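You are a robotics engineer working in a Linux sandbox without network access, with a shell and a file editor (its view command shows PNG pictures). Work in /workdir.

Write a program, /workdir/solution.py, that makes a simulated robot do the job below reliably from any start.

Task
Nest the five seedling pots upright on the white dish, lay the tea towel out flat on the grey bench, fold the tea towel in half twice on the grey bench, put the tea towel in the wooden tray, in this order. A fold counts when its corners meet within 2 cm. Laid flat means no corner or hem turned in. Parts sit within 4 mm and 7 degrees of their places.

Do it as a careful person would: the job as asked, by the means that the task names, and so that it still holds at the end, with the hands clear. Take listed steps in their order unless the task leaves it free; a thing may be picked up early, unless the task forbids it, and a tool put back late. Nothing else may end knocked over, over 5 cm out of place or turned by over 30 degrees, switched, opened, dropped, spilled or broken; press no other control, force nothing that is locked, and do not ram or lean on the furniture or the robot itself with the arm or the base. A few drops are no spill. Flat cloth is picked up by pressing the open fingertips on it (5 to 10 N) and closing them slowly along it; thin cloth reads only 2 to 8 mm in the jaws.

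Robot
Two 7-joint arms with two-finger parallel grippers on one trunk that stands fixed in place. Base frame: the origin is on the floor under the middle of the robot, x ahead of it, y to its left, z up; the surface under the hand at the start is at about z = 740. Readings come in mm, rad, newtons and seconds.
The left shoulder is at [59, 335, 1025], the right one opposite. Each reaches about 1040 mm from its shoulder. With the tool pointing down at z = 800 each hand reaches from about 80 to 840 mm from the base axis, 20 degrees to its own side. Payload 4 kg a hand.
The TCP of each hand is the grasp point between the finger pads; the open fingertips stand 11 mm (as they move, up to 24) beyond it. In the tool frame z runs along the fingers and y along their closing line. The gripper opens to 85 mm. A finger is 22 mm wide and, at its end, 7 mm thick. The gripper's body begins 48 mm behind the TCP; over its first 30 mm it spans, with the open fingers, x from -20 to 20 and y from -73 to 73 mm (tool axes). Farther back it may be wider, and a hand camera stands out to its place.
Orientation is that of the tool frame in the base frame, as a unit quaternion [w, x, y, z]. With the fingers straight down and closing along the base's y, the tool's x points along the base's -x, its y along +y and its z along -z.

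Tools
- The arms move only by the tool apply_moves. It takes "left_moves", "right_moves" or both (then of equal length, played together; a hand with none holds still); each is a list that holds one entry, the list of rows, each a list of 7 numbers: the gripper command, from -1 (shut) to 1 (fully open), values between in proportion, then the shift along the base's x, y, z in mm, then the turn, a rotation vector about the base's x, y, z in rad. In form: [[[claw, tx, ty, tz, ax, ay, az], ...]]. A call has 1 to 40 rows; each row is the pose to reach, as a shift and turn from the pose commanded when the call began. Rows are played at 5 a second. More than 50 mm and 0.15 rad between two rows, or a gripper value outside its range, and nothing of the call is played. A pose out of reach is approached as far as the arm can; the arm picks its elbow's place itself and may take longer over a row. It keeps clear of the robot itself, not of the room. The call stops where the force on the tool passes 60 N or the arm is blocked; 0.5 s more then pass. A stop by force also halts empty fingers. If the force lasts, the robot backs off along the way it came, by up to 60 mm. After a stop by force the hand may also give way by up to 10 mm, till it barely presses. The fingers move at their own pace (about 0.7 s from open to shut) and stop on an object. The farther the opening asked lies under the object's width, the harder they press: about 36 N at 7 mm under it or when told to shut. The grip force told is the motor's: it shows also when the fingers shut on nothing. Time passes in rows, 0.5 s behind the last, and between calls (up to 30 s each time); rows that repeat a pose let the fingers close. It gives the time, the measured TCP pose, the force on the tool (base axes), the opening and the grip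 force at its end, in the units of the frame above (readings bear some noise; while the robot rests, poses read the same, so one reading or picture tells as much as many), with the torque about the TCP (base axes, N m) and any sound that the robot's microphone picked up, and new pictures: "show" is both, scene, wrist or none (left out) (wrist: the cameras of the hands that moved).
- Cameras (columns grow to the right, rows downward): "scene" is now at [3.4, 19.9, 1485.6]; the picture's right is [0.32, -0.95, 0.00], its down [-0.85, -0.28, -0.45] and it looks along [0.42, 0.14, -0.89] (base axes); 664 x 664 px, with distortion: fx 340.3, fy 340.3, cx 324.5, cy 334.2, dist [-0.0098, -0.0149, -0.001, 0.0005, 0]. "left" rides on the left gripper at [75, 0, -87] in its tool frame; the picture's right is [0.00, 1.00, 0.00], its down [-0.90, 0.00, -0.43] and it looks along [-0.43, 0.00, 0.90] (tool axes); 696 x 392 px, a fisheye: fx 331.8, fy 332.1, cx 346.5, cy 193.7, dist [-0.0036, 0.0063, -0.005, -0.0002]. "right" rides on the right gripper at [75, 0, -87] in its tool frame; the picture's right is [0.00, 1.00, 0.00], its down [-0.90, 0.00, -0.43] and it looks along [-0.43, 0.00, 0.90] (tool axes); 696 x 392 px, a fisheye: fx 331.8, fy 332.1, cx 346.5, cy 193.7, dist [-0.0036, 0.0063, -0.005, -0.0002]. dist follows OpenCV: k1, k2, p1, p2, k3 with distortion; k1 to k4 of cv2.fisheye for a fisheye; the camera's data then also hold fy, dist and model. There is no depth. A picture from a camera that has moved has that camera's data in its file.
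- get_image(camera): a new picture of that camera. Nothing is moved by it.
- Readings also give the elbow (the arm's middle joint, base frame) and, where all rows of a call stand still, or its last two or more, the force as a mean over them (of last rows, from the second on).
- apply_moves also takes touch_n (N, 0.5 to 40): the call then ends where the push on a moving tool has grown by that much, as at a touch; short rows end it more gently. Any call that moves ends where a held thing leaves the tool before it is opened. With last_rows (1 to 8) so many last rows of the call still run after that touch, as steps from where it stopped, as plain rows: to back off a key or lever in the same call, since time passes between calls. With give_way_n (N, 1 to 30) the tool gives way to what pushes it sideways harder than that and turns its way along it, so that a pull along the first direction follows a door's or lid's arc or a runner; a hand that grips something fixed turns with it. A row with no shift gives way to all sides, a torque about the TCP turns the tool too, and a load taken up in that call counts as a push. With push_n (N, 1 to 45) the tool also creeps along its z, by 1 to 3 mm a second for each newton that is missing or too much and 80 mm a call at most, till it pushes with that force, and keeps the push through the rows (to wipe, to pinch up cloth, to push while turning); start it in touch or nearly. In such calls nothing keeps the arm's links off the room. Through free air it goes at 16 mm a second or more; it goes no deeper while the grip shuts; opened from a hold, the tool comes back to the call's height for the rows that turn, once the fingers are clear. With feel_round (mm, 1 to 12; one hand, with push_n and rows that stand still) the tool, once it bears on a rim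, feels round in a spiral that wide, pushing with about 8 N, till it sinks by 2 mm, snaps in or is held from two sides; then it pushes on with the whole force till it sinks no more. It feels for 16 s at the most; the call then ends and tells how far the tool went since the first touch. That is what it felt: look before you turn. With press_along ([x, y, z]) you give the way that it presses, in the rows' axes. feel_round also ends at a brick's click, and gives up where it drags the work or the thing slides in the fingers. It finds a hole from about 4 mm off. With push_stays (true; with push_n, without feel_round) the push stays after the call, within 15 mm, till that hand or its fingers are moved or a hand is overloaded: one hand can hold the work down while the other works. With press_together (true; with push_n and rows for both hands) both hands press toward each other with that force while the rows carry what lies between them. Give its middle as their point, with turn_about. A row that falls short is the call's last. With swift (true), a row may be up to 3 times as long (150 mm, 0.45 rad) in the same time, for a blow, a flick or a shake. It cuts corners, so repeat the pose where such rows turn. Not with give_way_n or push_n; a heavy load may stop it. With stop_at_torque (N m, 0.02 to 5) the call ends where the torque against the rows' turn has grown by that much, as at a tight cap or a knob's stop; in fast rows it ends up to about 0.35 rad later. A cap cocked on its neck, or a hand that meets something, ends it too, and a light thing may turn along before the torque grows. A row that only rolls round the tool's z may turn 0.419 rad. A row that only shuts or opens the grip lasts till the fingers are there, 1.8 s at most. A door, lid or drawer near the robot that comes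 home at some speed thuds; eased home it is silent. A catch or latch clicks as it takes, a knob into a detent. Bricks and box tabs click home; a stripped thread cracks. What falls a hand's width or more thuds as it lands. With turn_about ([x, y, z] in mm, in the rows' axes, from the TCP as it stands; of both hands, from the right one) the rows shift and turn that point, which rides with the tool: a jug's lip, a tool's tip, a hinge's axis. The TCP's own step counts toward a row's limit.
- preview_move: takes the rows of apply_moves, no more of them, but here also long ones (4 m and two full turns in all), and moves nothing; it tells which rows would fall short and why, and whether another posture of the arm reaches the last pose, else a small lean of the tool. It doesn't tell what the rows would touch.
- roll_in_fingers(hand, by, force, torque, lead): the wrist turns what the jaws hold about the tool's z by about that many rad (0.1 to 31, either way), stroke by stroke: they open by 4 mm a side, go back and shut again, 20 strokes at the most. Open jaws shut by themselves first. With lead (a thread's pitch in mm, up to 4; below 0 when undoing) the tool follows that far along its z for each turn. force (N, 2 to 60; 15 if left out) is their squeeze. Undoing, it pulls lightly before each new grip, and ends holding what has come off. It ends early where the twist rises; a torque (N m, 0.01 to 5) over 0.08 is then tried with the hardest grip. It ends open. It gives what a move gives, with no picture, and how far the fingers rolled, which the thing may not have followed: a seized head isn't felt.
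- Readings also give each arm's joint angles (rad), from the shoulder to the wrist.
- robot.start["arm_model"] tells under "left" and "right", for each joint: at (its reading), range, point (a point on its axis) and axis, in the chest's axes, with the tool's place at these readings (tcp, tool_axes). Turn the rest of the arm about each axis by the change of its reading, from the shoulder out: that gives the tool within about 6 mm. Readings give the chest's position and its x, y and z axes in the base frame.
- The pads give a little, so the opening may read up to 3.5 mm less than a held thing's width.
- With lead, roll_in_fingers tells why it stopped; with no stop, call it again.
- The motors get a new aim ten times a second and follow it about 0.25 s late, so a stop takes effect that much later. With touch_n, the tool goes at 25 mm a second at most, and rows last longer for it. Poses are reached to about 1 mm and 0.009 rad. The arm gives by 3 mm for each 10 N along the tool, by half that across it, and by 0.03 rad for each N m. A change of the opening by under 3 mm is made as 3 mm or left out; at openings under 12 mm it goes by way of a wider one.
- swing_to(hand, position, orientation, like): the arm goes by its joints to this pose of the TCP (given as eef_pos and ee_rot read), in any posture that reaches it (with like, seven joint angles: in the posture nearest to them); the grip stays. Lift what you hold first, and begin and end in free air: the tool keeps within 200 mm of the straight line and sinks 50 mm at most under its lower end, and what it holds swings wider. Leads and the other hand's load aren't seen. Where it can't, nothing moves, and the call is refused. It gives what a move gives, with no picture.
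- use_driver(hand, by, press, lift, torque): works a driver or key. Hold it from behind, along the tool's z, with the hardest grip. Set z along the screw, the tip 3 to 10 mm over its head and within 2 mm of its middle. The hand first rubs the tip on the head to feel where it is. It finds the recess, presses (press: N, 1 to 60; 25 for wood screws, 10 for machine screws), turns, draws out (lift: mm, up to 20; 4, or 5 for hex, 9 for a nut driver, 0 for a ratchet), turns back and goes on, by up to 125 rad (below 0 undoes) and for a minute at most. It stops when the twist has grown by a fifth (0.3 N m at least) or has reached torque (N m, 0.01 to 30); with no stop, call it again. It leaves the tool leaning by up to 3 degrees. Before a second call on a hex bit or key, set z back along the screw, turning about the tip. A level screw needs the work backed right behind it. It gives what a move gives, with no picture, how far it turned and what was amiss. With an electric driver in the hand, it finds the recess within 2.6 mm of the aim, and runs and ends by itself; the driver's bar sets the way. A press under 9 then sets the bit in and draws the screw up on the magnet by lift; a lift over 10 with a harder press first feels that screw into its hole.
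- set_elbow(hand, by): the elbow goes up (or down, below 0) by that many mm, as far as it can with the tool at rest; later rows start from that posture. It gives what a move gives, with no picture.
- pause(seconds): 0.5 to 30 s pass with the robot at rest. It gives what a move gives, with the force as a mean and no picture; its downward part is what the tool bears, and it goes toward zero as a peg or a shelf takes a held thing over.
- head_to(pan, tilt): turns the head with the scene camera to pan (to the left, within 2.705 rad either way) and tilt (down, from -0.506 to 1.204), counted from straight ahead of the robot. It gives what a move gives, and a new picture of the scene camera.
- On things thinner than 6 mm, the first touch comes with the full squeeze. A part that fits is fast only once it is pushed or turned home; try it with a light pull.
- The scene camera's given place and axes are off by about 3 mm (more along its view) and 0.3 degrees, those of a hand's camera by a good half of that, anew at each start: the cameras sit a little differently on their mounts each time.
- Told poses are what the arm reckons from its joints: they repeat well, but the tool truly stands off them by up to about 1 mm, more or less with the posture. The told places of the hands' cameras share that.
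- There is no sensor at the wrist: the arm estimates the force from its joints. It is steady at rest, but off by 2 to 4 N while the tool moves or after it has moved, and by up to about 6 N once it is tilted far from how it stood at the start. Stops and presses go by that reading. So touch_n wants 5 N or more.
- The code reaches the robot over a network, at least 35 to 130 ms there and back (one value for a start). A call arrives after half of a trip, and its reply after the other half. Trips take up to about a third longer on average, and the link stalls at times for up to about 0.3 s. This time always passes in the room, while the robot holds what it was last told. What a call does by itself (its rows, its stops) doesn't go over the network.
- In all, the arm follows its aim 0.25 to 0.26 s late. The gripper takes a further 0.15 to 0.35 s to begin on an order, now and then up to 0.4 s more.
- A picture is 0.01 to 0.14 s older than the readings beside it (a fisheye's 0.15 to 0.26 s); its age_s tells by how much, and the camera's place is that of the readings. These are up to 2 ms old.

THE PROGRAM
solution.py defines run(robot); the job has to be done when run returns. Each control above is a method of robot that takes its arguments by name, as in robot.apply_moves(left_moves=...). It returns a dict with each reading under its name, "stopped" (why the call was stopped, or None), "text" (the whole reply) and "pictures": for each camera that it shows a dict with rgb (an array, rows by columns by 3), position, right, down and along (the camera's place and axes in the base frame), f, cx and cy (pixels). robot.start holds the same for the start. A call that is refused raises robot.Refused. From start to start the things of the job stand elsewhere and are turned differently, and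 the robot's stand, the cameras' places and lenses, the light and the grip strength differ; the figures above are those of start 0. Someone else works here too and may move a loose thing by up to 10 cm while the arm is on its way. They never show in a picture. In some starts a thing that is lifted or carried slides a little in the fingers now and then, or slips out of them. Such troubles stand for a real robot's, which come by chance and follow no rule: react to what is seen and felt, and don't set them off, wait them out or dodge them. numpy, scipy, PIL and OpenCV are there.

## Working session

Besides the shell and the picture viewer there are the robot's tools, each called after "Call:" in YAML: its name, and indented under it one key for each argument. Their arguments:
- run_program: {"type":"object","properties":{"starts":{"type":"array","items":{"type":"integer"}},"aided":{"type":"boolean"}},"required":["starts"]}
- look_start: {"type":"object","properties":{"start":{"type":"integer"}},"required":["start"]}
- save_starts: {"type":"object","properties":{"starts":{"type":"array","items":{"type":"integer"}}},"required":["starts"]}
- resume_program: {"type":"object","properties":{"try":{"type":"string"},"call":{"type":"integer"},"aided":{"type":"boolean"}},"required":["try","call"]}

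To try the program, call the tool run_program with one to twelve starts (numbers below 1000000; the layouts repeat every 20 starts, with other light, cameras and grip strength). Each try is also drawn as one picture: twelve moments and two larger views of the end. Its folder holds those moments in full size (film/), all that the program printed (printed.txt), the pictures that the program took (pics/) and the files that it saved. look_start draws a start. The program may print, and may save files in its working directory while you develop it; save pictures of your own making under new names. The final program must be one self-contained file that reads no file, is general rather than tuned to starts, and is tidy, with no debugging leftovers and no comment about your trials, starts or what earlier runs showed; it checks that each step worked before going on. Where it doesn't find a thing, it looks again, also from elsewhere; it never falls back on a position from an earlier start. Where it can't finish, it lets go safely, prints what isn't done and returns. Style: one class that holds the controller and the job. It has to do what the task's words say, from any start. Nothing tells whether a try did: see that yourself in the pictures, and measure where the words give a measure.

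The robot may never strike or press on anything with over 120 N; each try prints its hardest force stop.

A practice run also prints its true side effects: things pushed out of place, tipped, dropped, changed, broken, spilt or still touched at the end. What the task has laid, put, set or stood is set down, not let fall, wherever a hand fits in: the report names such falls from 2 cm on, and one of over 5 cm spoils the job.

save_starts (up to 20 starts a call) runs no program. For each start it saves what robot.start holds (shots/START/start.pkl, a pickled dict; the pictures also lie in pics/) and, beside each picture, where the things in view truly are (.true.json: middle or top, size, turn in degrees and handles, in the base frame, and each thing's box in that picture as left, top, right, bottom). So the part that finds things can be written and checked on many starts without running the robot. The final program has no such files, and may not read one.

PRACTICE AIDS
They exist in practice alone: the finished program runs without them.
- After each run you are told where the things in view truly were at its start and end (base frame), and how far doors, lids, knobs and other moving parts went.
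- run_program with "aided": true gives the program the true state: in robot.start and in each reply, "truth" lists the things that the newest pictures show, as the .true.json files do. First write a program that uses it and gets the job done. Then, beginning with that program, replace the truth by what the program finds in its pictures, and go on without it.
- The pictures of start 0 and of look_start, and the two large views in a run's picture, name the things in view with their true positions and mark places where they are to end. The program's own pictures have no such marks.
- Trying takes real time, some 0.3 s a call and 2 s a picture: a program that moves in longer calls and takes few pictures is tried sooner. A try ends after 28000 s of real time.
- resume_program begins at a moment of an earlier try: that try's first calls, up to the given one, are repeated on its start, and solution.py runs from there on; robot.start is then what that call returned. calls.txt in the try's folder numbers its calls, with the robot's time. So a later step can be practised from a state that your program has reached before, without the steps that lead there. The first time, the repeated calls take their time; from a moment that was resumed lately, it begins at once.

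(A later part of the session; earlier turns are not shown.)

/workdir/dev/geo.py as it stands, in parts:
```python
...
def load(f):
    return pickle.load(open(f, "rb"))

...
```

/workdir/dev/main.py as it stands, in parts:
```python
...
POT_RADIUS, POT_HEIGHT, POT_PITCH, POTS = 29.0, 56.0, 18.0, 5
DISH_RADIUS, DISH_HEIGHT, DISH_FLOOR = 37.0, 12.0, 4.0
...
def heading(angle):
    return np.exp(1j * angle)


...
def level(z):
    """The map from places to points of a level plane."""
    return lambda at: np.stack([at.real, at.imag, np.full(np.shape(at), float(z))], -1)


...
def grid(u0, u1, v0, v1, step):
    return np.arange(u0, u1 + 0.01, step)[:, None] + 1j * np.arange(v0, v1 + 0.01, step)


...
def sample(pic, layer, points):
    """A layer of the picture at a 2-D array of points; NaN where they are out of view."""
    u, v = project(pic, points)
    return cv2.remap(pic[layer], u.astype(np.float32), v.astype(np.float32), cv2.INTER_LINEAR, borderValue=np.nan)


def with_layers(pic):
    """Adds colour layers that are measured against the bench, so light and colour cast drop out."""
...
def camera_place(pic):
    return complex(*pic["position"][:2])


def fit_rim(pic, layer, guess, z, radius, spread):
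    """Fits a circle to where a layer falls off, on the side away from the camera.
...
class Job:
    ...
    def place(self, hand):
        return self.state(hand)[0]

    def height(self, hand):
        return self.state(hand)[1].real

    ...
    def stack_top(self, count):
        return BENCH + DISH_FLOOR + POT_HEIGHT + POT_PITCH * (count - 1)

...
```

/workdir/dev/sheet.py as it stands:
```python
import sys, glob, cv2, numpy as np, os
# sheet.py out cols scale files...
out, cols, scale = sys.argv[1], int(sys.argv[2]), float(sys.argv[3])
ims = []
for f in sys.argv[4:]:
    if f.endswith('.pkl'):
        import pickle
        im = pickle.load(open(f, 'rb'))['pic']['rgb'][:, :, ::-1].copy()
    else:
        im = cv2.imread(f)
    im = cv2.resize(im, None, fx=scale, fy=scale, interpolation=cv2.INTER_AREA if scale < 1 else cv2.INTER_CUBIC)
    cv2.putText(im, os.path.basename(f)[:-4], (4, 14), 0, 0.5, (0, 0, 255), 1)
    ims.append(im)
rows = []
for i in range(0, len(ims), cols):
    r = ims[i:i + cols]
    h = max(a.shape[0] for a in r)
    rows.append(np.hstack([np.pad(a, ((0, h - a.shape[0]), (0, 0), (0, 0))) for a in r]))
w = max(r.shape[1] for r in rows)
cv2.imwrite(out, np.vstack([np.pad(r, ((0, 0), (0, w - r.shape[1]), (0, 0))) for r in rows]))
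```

View /workdir/viz/a.png

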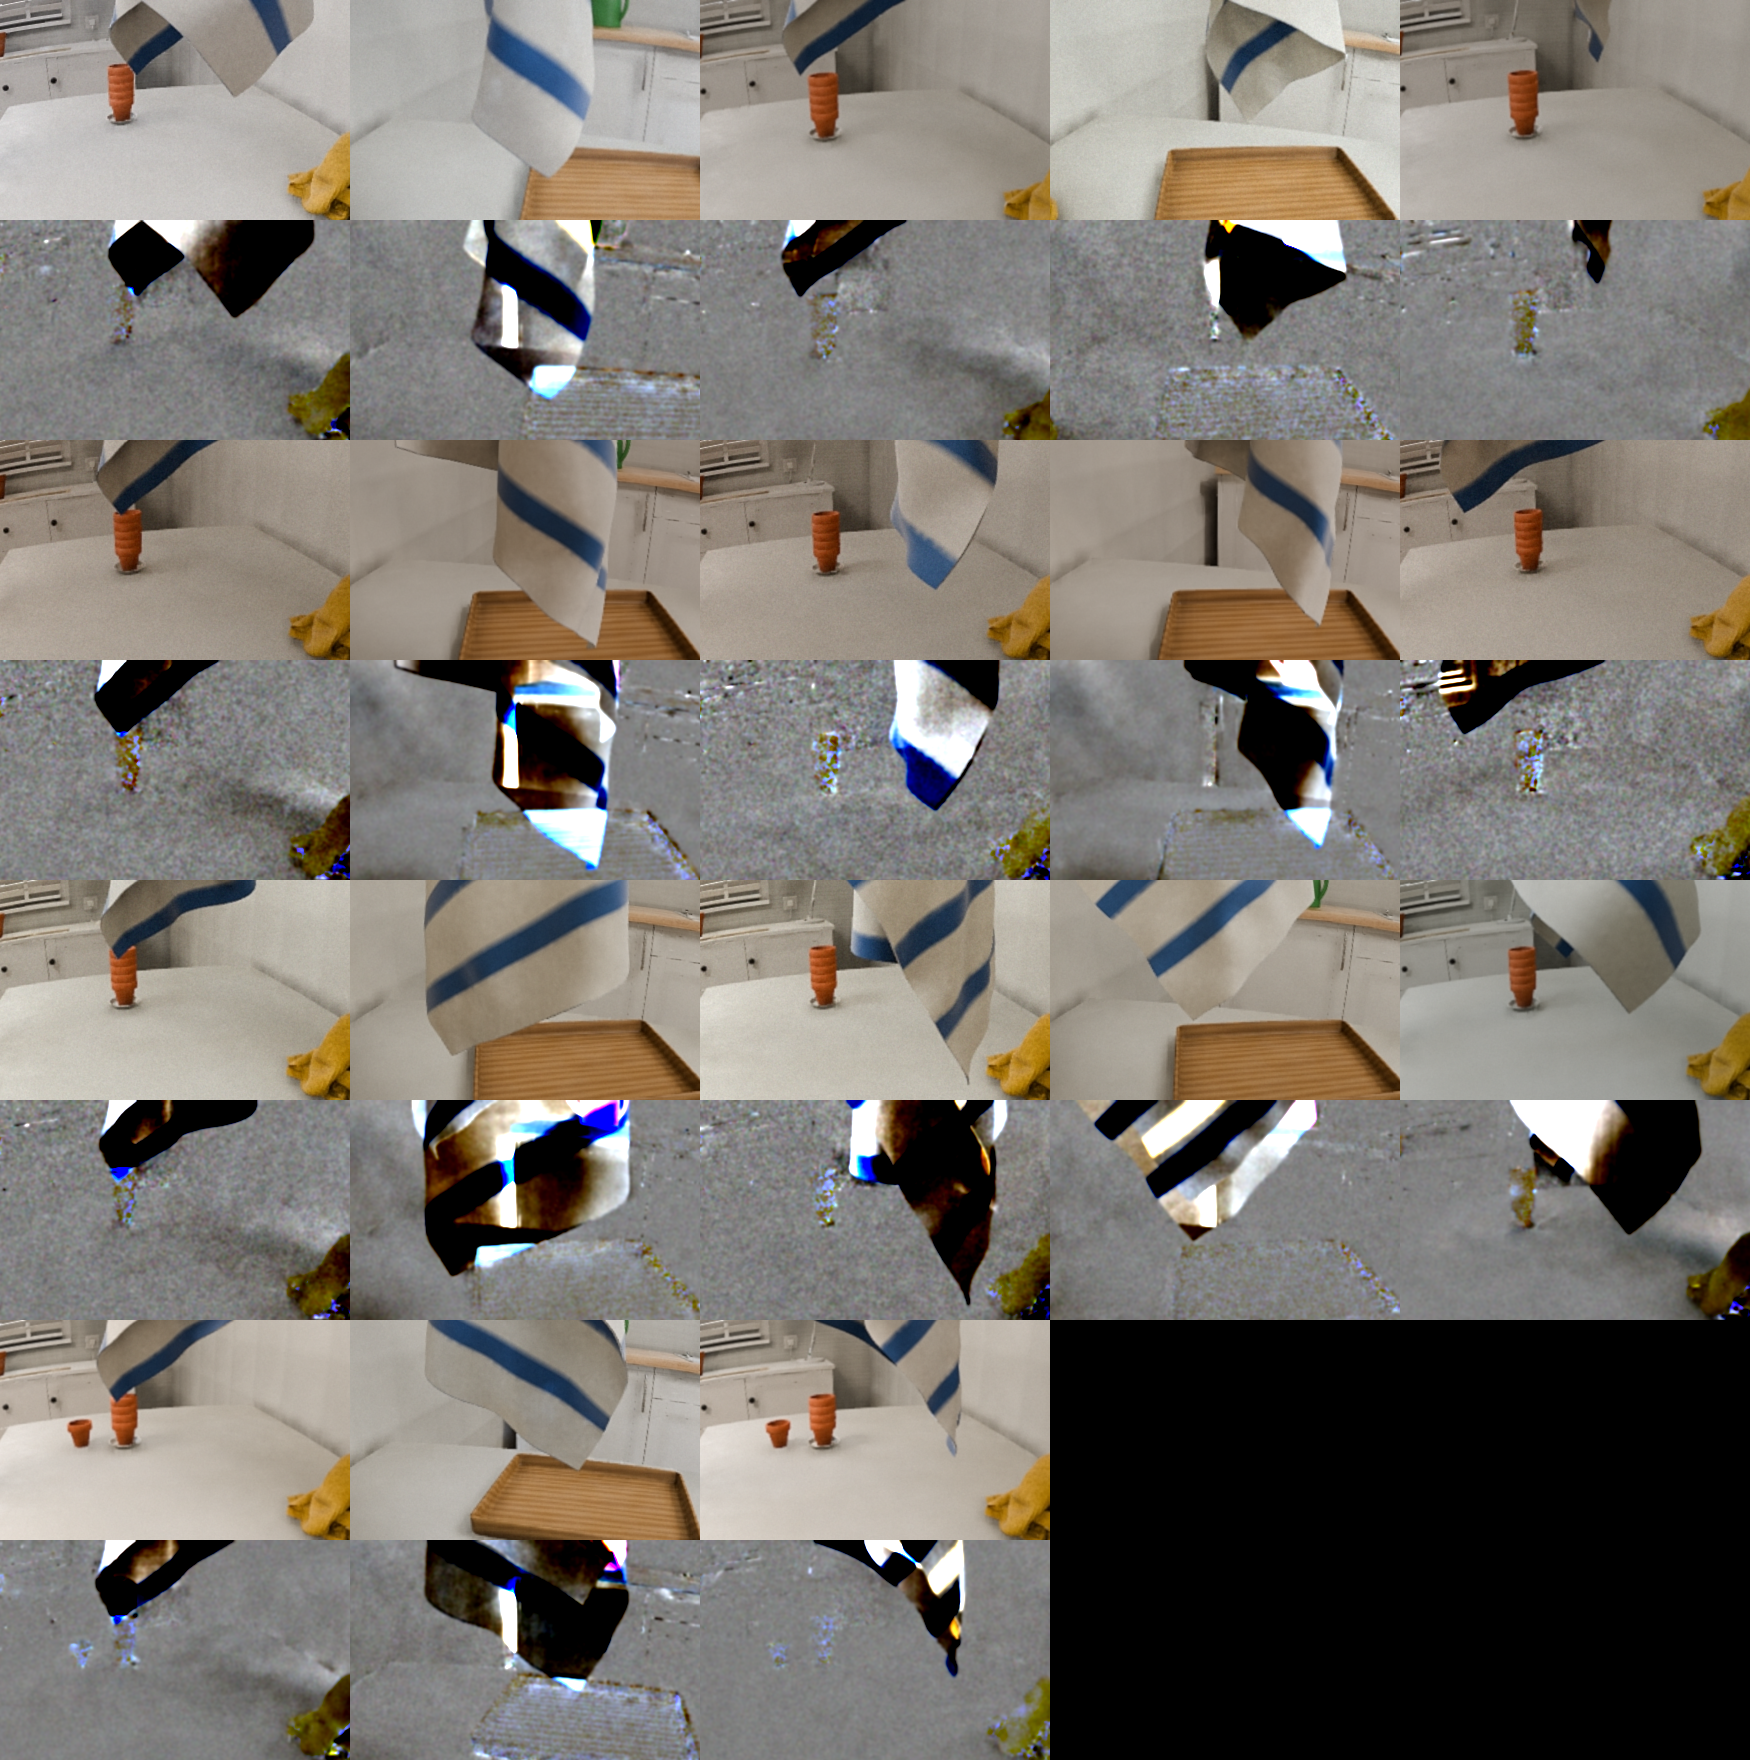

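```bash
cd /workdir && python dev/sheet.py viz/a.png 2 1.0 runs/011_start4/s004* runs/011_start4/s008* runs/011_start4/s012* runs/011_start4/s013*; sed -n '1,/s008/p' runs/011_start4/log.txt | cut -c1-170; python - <<'EOF'
import pickle
d=pickle.load(open('/workdir/runs/011_start4/s008_set_pot_410_left.pkl','rb'))
for t in d['truth']: print({k:v for k,v in t.items() if k!='box'})
EOF
```

```text
7s/6 park_340 | l 339.8+600.1j z1030.1 F[1.2, -1.3, 3.2] gap 85.3 gf 0 | r 339.8-400.1j z1029.9 F[-2.1, -0.6, -3.0] gap 85.3 gf 0 
    s001_survey_348_scene [[466, 305, 741], [388, 156, 743], [527, 67, 741], [435, 152, 816]] open 0.2
      find_pots -> (284.0+506.0j, 408.0+502.0j, 278.0+618.0j, 482.0+588.0j, 384.0+598.0j)
10s/11 nest_pots_374 | l 447.7+521.9j z1050.2 F[0.7, -1.9, 1.9] gap 85.3 gf 0 
    s002_nest_pots_375_left
      find_dish -> (511.2+469.4j, 1.00)
      find_pots -> (410.0+500.0j, 482.0+586.0j, 384.0+594.0j, 288.0+504.0j, 280.0+614.0j)
13s/16 take_pot_397 | l 409.0+499.7j z831.3 F[1.3, -0.8, 0.8] gap 74.3 gf 0 
    s003_take_pot_398_left
      find_pots -> (410.0+502.0j, 482.0+590.0j, 282.0+508.0j, 282.0+616.0j)
      fit_rim -> (408.5+503.5j, 796.4, 1.00)
14s/19 take_pot_401 | l 408.5+504.8j z803.7 F[-1.6, -2.1, 1.5] gap 74.3 gf 0 
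16s/21 take_pot_402 | l 409.0+503.3j z779.3 F[1.0, -0.8, 3.5] gap 74.3 gf 0 
17s/22 take_pot_403 | l 409.0+503.1j z778.9 F[0.3, -0.8, 3.0] gap 57.5 gf 18 
19s/24 set_pot_409 | l 458.1+482.9j z849.6 F[-2.1, -0.7, 2.2] gap 57.5 gf 18 
    s004_set_pot_410_left
      find_dish -> (509.7+472.4j, 1.00)
      fit_rim -> (512.5+474.0j, 755.5, 1.00)
20s/27 set_pot_417 | l 512.5+474.1j z848.4 F[-1.3, 0.5, -0.5] gap 57.5 gf 18 
24s/31 set_pot_418 | l 511.9+475.0j z782.6 F[-0.5, -2.7, 3.3] gap 57.5 gf 18 STOP stopped in row 14 (left hand): the force on the tool changed by as much as was asked; th
25s/32 set_pot_419 | l 511.8+475.0j z782.6 F[-0.5, -2.5, 3.1] gap 72.0 gf 0 
26s/34 set_pot_420 | l 512.1+474.7j z828.2 F[-0.3, -2.1, 1.9] gap 72.0 gf 0 
28s/36 take_pot_397 | l 482.2+585.9j z830.5 F[-0.9, -1.8, -0.6] gap 74.8 gf 0 
    s005_take_pot_398_left
      find_pots -> (484.0+592.0j, 510.0+472.0j, 384.0+600.0j, 324.0+516.0j)
      fit_rim -> (481.3+591.6j, 796.2, 1.00)
29s/38 take_pot_401 | l 481.4+591.8j z804.6 F[-1.0, -1.8, 2.0] gap 75.2 gf 0 
31s/40 take_pot_402 | l 480.9+591.4j z778.3 F[0.3, -0.3, 1.3] gap 74.8 gf 0 
32s/42 take_pot_403 | l 480.8+591.4j z778.3 F[0.1, -0.4, 1.4] gap 57.1 gf 18 
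33s/44 set_pot_409 | l 457.0+474.2j z853.7 F[1.0, -0.6, 1.1] gap 57.1 gf 18 
    s006_set_pot_410_left
      fit_rim -> (512.5+476.3j, 801.0, 1.00)
35s/47 set_pot_417 | l 513.3+475.8j z852.4 F[0.3, -1.4, 0.0] gap 57.1 gf 18 
38s/53 set_pot_418 | l 512.6+476.3j z800.4 F[1.1, -2.6, 0.2] gap 57.1 gf 18 STOP stopped in row 12 (left hand): the force on the tool changed by as much as was asked; the
39s/55 set_pot_419 | l 512.5+476.1j z800.4 F[0.8, -3.7, -0.2] gap 72.0 gf 0 
40s/56 set_pot_420 | l 512.4+476.2j z846.8 F[0.4, -2.0, 1.7] gap 72.0 gf 0 
42s/58 take_pot_397 | l 383.8+594.3j z829.7 F[-1.8, -2.6, 0.0] gap 74.8 gf 0 
    s007_take_pot_398_left
      find_pots -> (384.0+598.0j, 276.0+620.0j)
      fit_rim -> (381.5+599.3j, 796.2, 1.00)
43s/61 take_pot_401 | l 381.3+599.2j z803.7 F[-1.8, -2.1, 0.2] gap 74.8 gf 0 
45s/62 take_pot_402 | l 382.0+599.7j z779.5 F[1.5, -0.4, 1.3] gap 74.8 gf 0 
46s/64 take_pot_403 | l 382.1+599.8j z779.9 F[1.5, -0.6, 1.3] gap 58.0 gf 18 
48s/68 set_pot_409 | l 458.1+475.6j z870.2 F[0.0, -1.4, -0.9] gap 58.0 gf 18 
    s008_set_pot_410_left
{'name': 'white dish', 'centre': [510.0, 474.0, 746.0], 'size': [74.0, 74.0, 12.0], 'yaw': -116.0, 'tilt': 0, 'foot_top_z': [740.0, 752.0]}
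{'name': 'seedling pot', 'centre': [275.0, 618.0, 768.0], 'size': [58.0, 58.0, 56.0], 'yaw': -79.0, 'tilt': 0, 'foot_top_z': [740.0, 796.0]}
{'name': 'seedling pot', 'centre': [282.0, 508.0, 768.0], 'size': [58.0, 58.0, 56.0], 'yaw': -96.0, 'tilt': 0, 'foot_top_z': [740.0, 796.0]}
{'name': 'seedling pot', 'centre': [456.0, 476.0, 859.0], 'size': [58.0, 58.0, 56.0], 'yaw': -64.0, 'tilt': 0, 'foot_top_z': [830.0, 887.0]}
{'name': 'seedling pot', 'centre': [512.0, 476.0, 772.0], 'size': [58.0, 58.0, 56.0], 'yaw': -88.0, 'tilt': 0, 'foot_top_z': [744.0, 800.0]}
{'name': 'seedling pot', 'centre': [512.0, 477.0, 790.0], 'size': [58.0, 58.0, 56.0], 'yaw': -126.0, 'tilt': 0, 'foot_top_z': [762.0, 818.0]}
{'name': 'tea towel', 'centre': [448.0, 157.0, 766.0], 'corners': [[391.0, 271.0, 742.0], [389.0, 51.0, 755.0], [526.0, 28.0, 756.0], [466.0, 305.0, 741.0]], 'top_z': 818.0, 'own_corners': [[466.0, 305.0, 741.0], [388.0, 156.0, 743.0], [527.0, 67.0, 741.0], [435.0, 152.0, 816.0]], 'lies_open': 0.2}
{'name': 'grey bench', 'top': [580.0, 180.0, 740.0], 'size': [1210.0, 790.0], 'yaw': 90.0}
{'name': 'linen tray', 'top': [413.0, -221.0, 746.0], 'size': [223.0, 298.0], 'yaw': -112.0}
{'name': 'wooden tray', 'centre': [413.0, -221.0, 755.0], 'size': [235.0, 310.0, 30.0], 'yaw': -112.0, 'tilt': 0, 'foot_top_z': [740.0, 770.0]}
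```

View /workdir/viz/a.png

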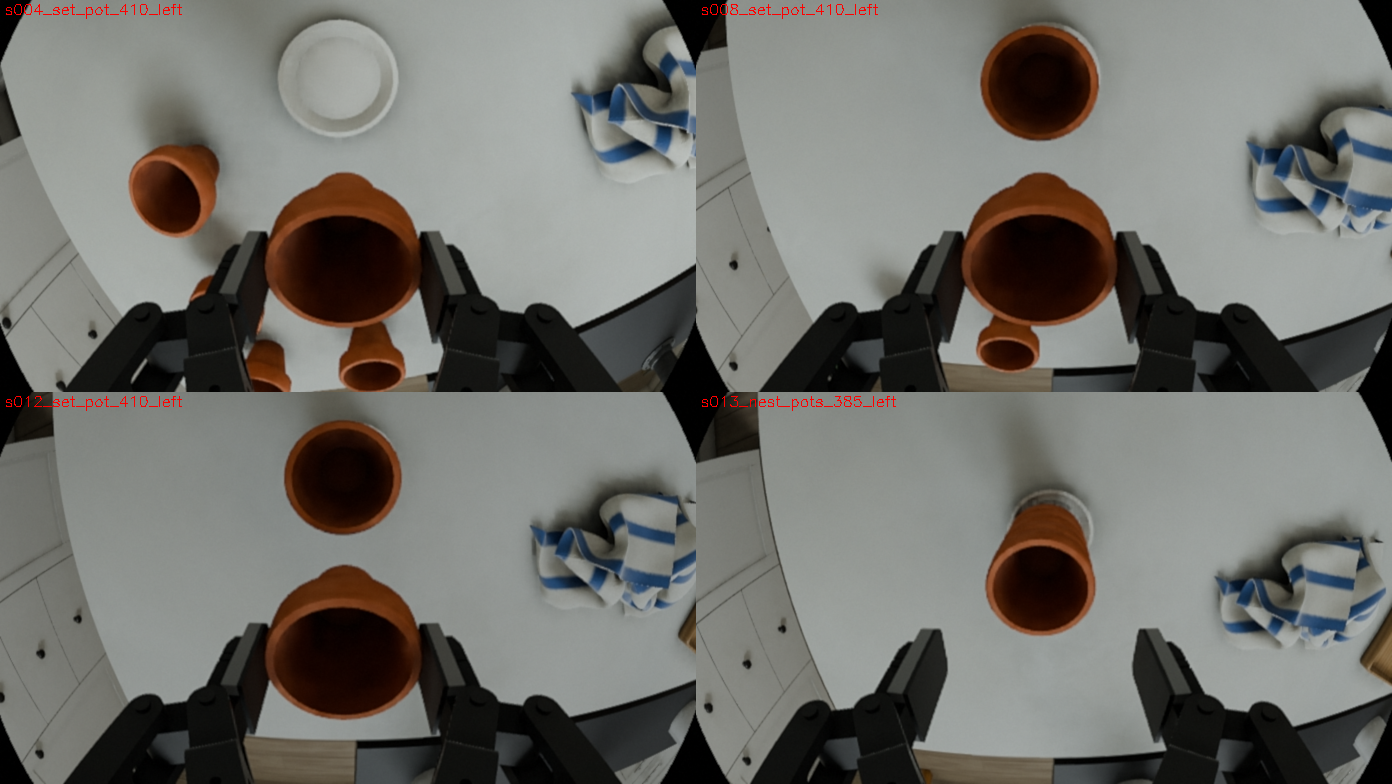

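```bash
cd /workdir && cat > dev/t_held.py <<'EOF'
import sys,glob,pickle; sys.path.insert(0,'dev')
import numpy as np, cv2
from main import *
class R: pass
def f(c): return f"{c.real:+.1f}{c.imag:+.1f}j"
for s in range(6):
    out=[]
    for n,fn in enumerate(sorted(glob.glob(f'runs/011_start{s}/s*set_pot*.pkl'))):
        d=pickle.load(open(fn,'rb')); r=R(); r.start=d['state']; j=Job(r); pic=with_layers(d['pic'])
        at,z=j.place('left'),j.height('left')
        P=[np.array(t['centre']) for t in d['truth'] if t['name']=='seedling pot']
        D=[complex(*t['centre'][:2]) for t in d['truth'] if t['name']=='white dish'][0]
        H=max(P,key=lambda p:p[2]); h=complex(*H[:2])
        if H[2]<z-30: continue
        c,zz,q=fit_rim(pic,'red',at,z+17,POT_RADIUS,1.2)
        if n:
            T=sorted([p for p in P if abs(complex(*p[:2])-D)<12],key=lambda p:p[2])[-1]; t=complex(*T[:2])
            e,ez,eq=fit_rim(pic,'red',t,j.stack_top(n),POT_RADIUS,2.2); ez-=j.stack_top(n)
        else:
            t=D; e,ez,eq=fit_rim(pic,'light',t,752,DISH_RADIUS,2.6); ez-=752
        print(s,n,'held app',f(c-at),'dz %.1f q %.2f'%(zz-z-17,q),'true',f(h-at),'| target err',f(e-t),'dz %.1f'%ez,'| resid',f((e-c)-(t-h)),' raw',f((e-at)-(t-h)), '| off dish',f(t-D))
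EOF
python dev/t_held.py
```

```text
0 0 held app -0.3-1.0j dz -3.0 q 0.68 true +0.5-0.6j | target err +0.2-2.3j dz -0.3 | resid +1.0-1.9j  raw +0.7-2.9j | off dish +0.0+0.0j
0 1 held app -1.5-0.1j dz -4.0 q 0.82 true +1.1+0.8j | target err +1.0+0.9j dz -3.4 | resid +3.6+1.8j  raw +2.1+1.6j | off dish +0.0-3.0j
0 2 held app -1.7-0.8j dz -5.5 q 0.77 true +0.2-0.5j | target err +1.5-0.3j dz -3.4 | resid +3.4-0.1j  raw +1.7-0.8j | off dish +2.0-2.0j
0 3 held app -2.5+0.9j dz -4.8 q 0.83 true -0.4+0.2j | target err +0.8-1.1j dz -3.3 | resid +3.0-1.8j  raw +0.5-0.9j | off dish +3.0-2.0j
0 4 held app -2.5-0.6j dz -5.1 q 1.00 true -0.3+0.3j | target err +1.2-1.0j dz -4.2 | resid +3.3-0.0j  raw +0.9-0.6j | off dish +4.0-2.0j
1 0 held app -1.8+0.3j dz -2.2 q 0.75 true +1.3+0.7j | target err -1.4-0.7j dz 0.1 | resid +1.7-0.4j  raw -0.1-0.1j | off dish +0.0+0.0j
1 1 held app -1.0+1.1j dz -2.6 q 0.68 true +0.9+0.5j | target err -0.8-0.6j dz -1.9 | resid +1.2-1.2j  raw +0.2-0.1j | off dish +1.0+0.0j
1 2 held app -2.1+0.1j dz -4.2 q 0.78 true +1.7+0.0j | target err -1.7-1.1j dz -2.7 | resid +2.1-1.2j  raw -0.0-1.1j | off dish +1.0+0.0j
1 3 held app -2.6+1.8j dz -4.8 q 0.85 true +1.2-0.5j | target err -1.4-0.2j dz -2.8 | resid +2.4-2.5j  raw -0.2-0.7j | off dish +1.0+0.0j
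1 4 held app -3.0+0.7j dz -3.1 q 1.00 true +1.3+0.6j | target err -1.2+0.5j dz -3.1 | resid +3.1+0.3j  raw +0.1+1.1j | off dish +1.0-1.0j
2 0 held app -1.7-0.9j dz -3.0 q 0.88 true +0.3-0.2j | target err -0.3-1.4j dz -0.5 | resid +1.6-0.7j  raw -0.0-1.6j | off dish +0.0+0.0j
2 1 held app -0.2-0.7j dz -2.5 q 0.87 true +1.9+0.3j | target err -0.0-1.6j dz -2.4 | resid +2.1-0.5j  raw +1.9-1.2j | off dish +0.0-1.0j
2 2 held app -0.5-1.2j dz -2.7 q 0.78 true +1.4+0.1j | target err -0.0-1.5j dz -2.5 | resid +1.9-0.2j  raw +1.4-1.4j | off dish +1.0-2.0j
2 3 held app -2.5+0.3j dz -3.7 q 1.00 true +1.5-0.3j | target err -1.5-0.4j dz -2.3 | resid +2.5-1.0j  raw -0.1-0.7j | off dish +2.0-3.0j
2 4 held app -1.6-0.7j dz -4.1 q 1.00 true +1.1+0.4j | target err +0.5-0.6j dz -2.3 | resid +3.3+0.5j  raw +1.7-0.2j | off dish +1.0-5.0j
3 0 held app +1.0-0.4j dz 3.7 q 0.73 true -2.1-0.2j | target err +3.4-0.9j dz 3.7 | resid +0.3-0.7j  raw +1.3-1.1j | off dish +0.0+0.0j
3 1 held app -3.8+1.3j dz -1.1 q 0.83 true -2.6-0.2j | target err +2.1+1.5j dz 1.6 | resid +3.3-0.1j  raw -0.5+1.2j | off dish +2.0-1.0j
3 2 held app -1.8+0.8j dz -0.2 q 0.78 true -1.8-0.7j | target err +2.1+1.2j dz 1.5 | resid +2.1-0.3j  raw +0.2+0.5j | off dish +2.0+0.0j
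3 3 held app -1.4+0.9j dz -0.1 q 1.00 true -1.1-0.8j | target err +2.1+2.4j dz 1.1 | resid +2.4+0.7j  raw +0.9+1.6j | off dish +2.0+1.0j
3 4 held app -2.0+1.0j dz 0.9 q 1.00 true -1.5-0.2j | target err +3.0+1.4j dz 2.1 | resid +3.5+0.2j  raw +1.4+1.2j | off dish +2.0+2.0j
4 0 held app -2.4+2.4j dz -0.9 q 0.85 true -1.1+0.1j | target err +2.5-0.0j dz 3.6 | resid +3.8-2.3j  raw +1.4+0.1j | off dish +0.0+0.0j
4 1 held app -0.6+1.0j dz 0.9 q 0.83 true +0.0-0.2j | target err +1.5+1.3j dz 1.0 | resid +2.1+0.0j  raw +1.5+1.1j | off dish +1.0+1.0j
4 2 held app -2.7+1.5j dz -1.1 q 0.77 true -2.1+0.4j | target err +2.6+0.5j dz 0.1 | resid +3.2-0.6j  raw +0.5+0.9j | off dish +2.0+3.0j
4 3 held app -3.1+1.4j dz -0.5 q 1.00 true -2.7-0.3j | target err +2.7+0.8j dz 0.9 | resid +3.2-0.9j  raw +0.1+0.5j | off dish +3.0+4.0j
4 4 held app -2.5+1.4j dz -0.5 q 1.00 true -1.7-0.4j | target err +1.4+1.5j dz 0.2 | resid +2.2-0.3j  raw -0.3+1.1j | off dish +4.0+6.0j
5 0 held app -0.9+0.5j dz -2.4 q 0.80 true +0.4-0.1j | target err +1.4-0.4j dz 0.9 | resid +2.7-1.0j  raw +1.8-0.6j | off dish +0.0+0.0j
5 1 held app -1.8+0.5j dz -3.5 q 0.78 true -0.7-0.4j | target err +1.6+0.9j dz -1.9 | resid +2.7+0.1j  raw +0.9+0.6j | off dish +1.0+0.0j
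5 3 held app -1.9+0.5j dz -2.4 q 1.00 true -0.9-0.2j | target err +1.5+1.1j dz -19.8 | resid +2.4+0.4j  raw +0.6+0.9j | off dish +2.0+0.0j
5 4 held app -1.5+1.0j dz -1.7 q 1.00 true -0.5+0.0j | target err +2.0+0.7j dz -18.7 | resid +3.1-0.3j  raw +1.5+0.7j | off dish +2.0+1.0j
```

```bash
cd /workdir && cat > dev/t_dish.py <<'EOF'
import sys,glob,pickle; sys.path.insert(0,'dev')
import numpy as np, cv2
from main import *
ims=[]
for s in range(6):
    fn=sorted(glob.glob(f'runs/011_start{s}/s*set_pot*.pkl'))[0]
    d=pickle.load(open(fn,'rb')); pic=with_layers(d['pic'])
    D=[complex(*t['centre'][:2]) for t in d['truth'] if t['name']=='white dish'][0]
    e,ez,eq=fit_rim(pic,'light',D,752,DISH_RADIUS,2.6)
    g=D+grid(-50,50,-50,50,1/3)
    v=sample(pic,'light',level(752)(g))
    im=cv2.cvtColor(np.clip(128+np.nan_to_num(v-np.nanmedian(v))*400,0,255).astype(np.uint8),cv2.COLOR_GRAY2BGR)
    for c,col in ((D,(0,255,0)),(e,(0,0,255))):
        for a in np.arange(0,6.28,0.2):
            p=(c-D+37*heading(a)+50+50j)*3; cv2.circle(im,(int(round(p.imag)),int(round(p.real))),1,col,-1)
    ims.append(im); print(s,e-D,ez,eq, camera_place(pic)-D)
cv2.imwrite('viz/a.png',np.vstack([np.hstack(ims[:3]),np.hstack(ims[3:])]))
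EOF
python dev/t_dish.py
```

```text
0 (0.228408314208707-2.3171619501063674j) 751.6748229325532 1.0 (14.600000000000023-19.399999999999977j)
1 (-1.3933296300893403-0.7132028109393218j) 752.0873301757715 1.0 (18.100000000000023-3.3000000000000114j)
2 (-0.29207710115895225-1.4066414866483683j) 751.5013971618832 1.0 (15.399999999999977+0.39999999999997726j)
3 (3.3833838750573477-0.8769112939743877j) 755.7067846774034 1.0 (20.899999999999977-10.899999999999977j)
4 (2.5084891419116957-0.02918299969638838j) 755.5597614069732 1.0 (20.899999999999977-9.899999999999977j)
5 (1.4478817900867398-0.408357838594668j) 752.9192676145087 1.0 (19.299999999999955-1.8000000000000114j)
```

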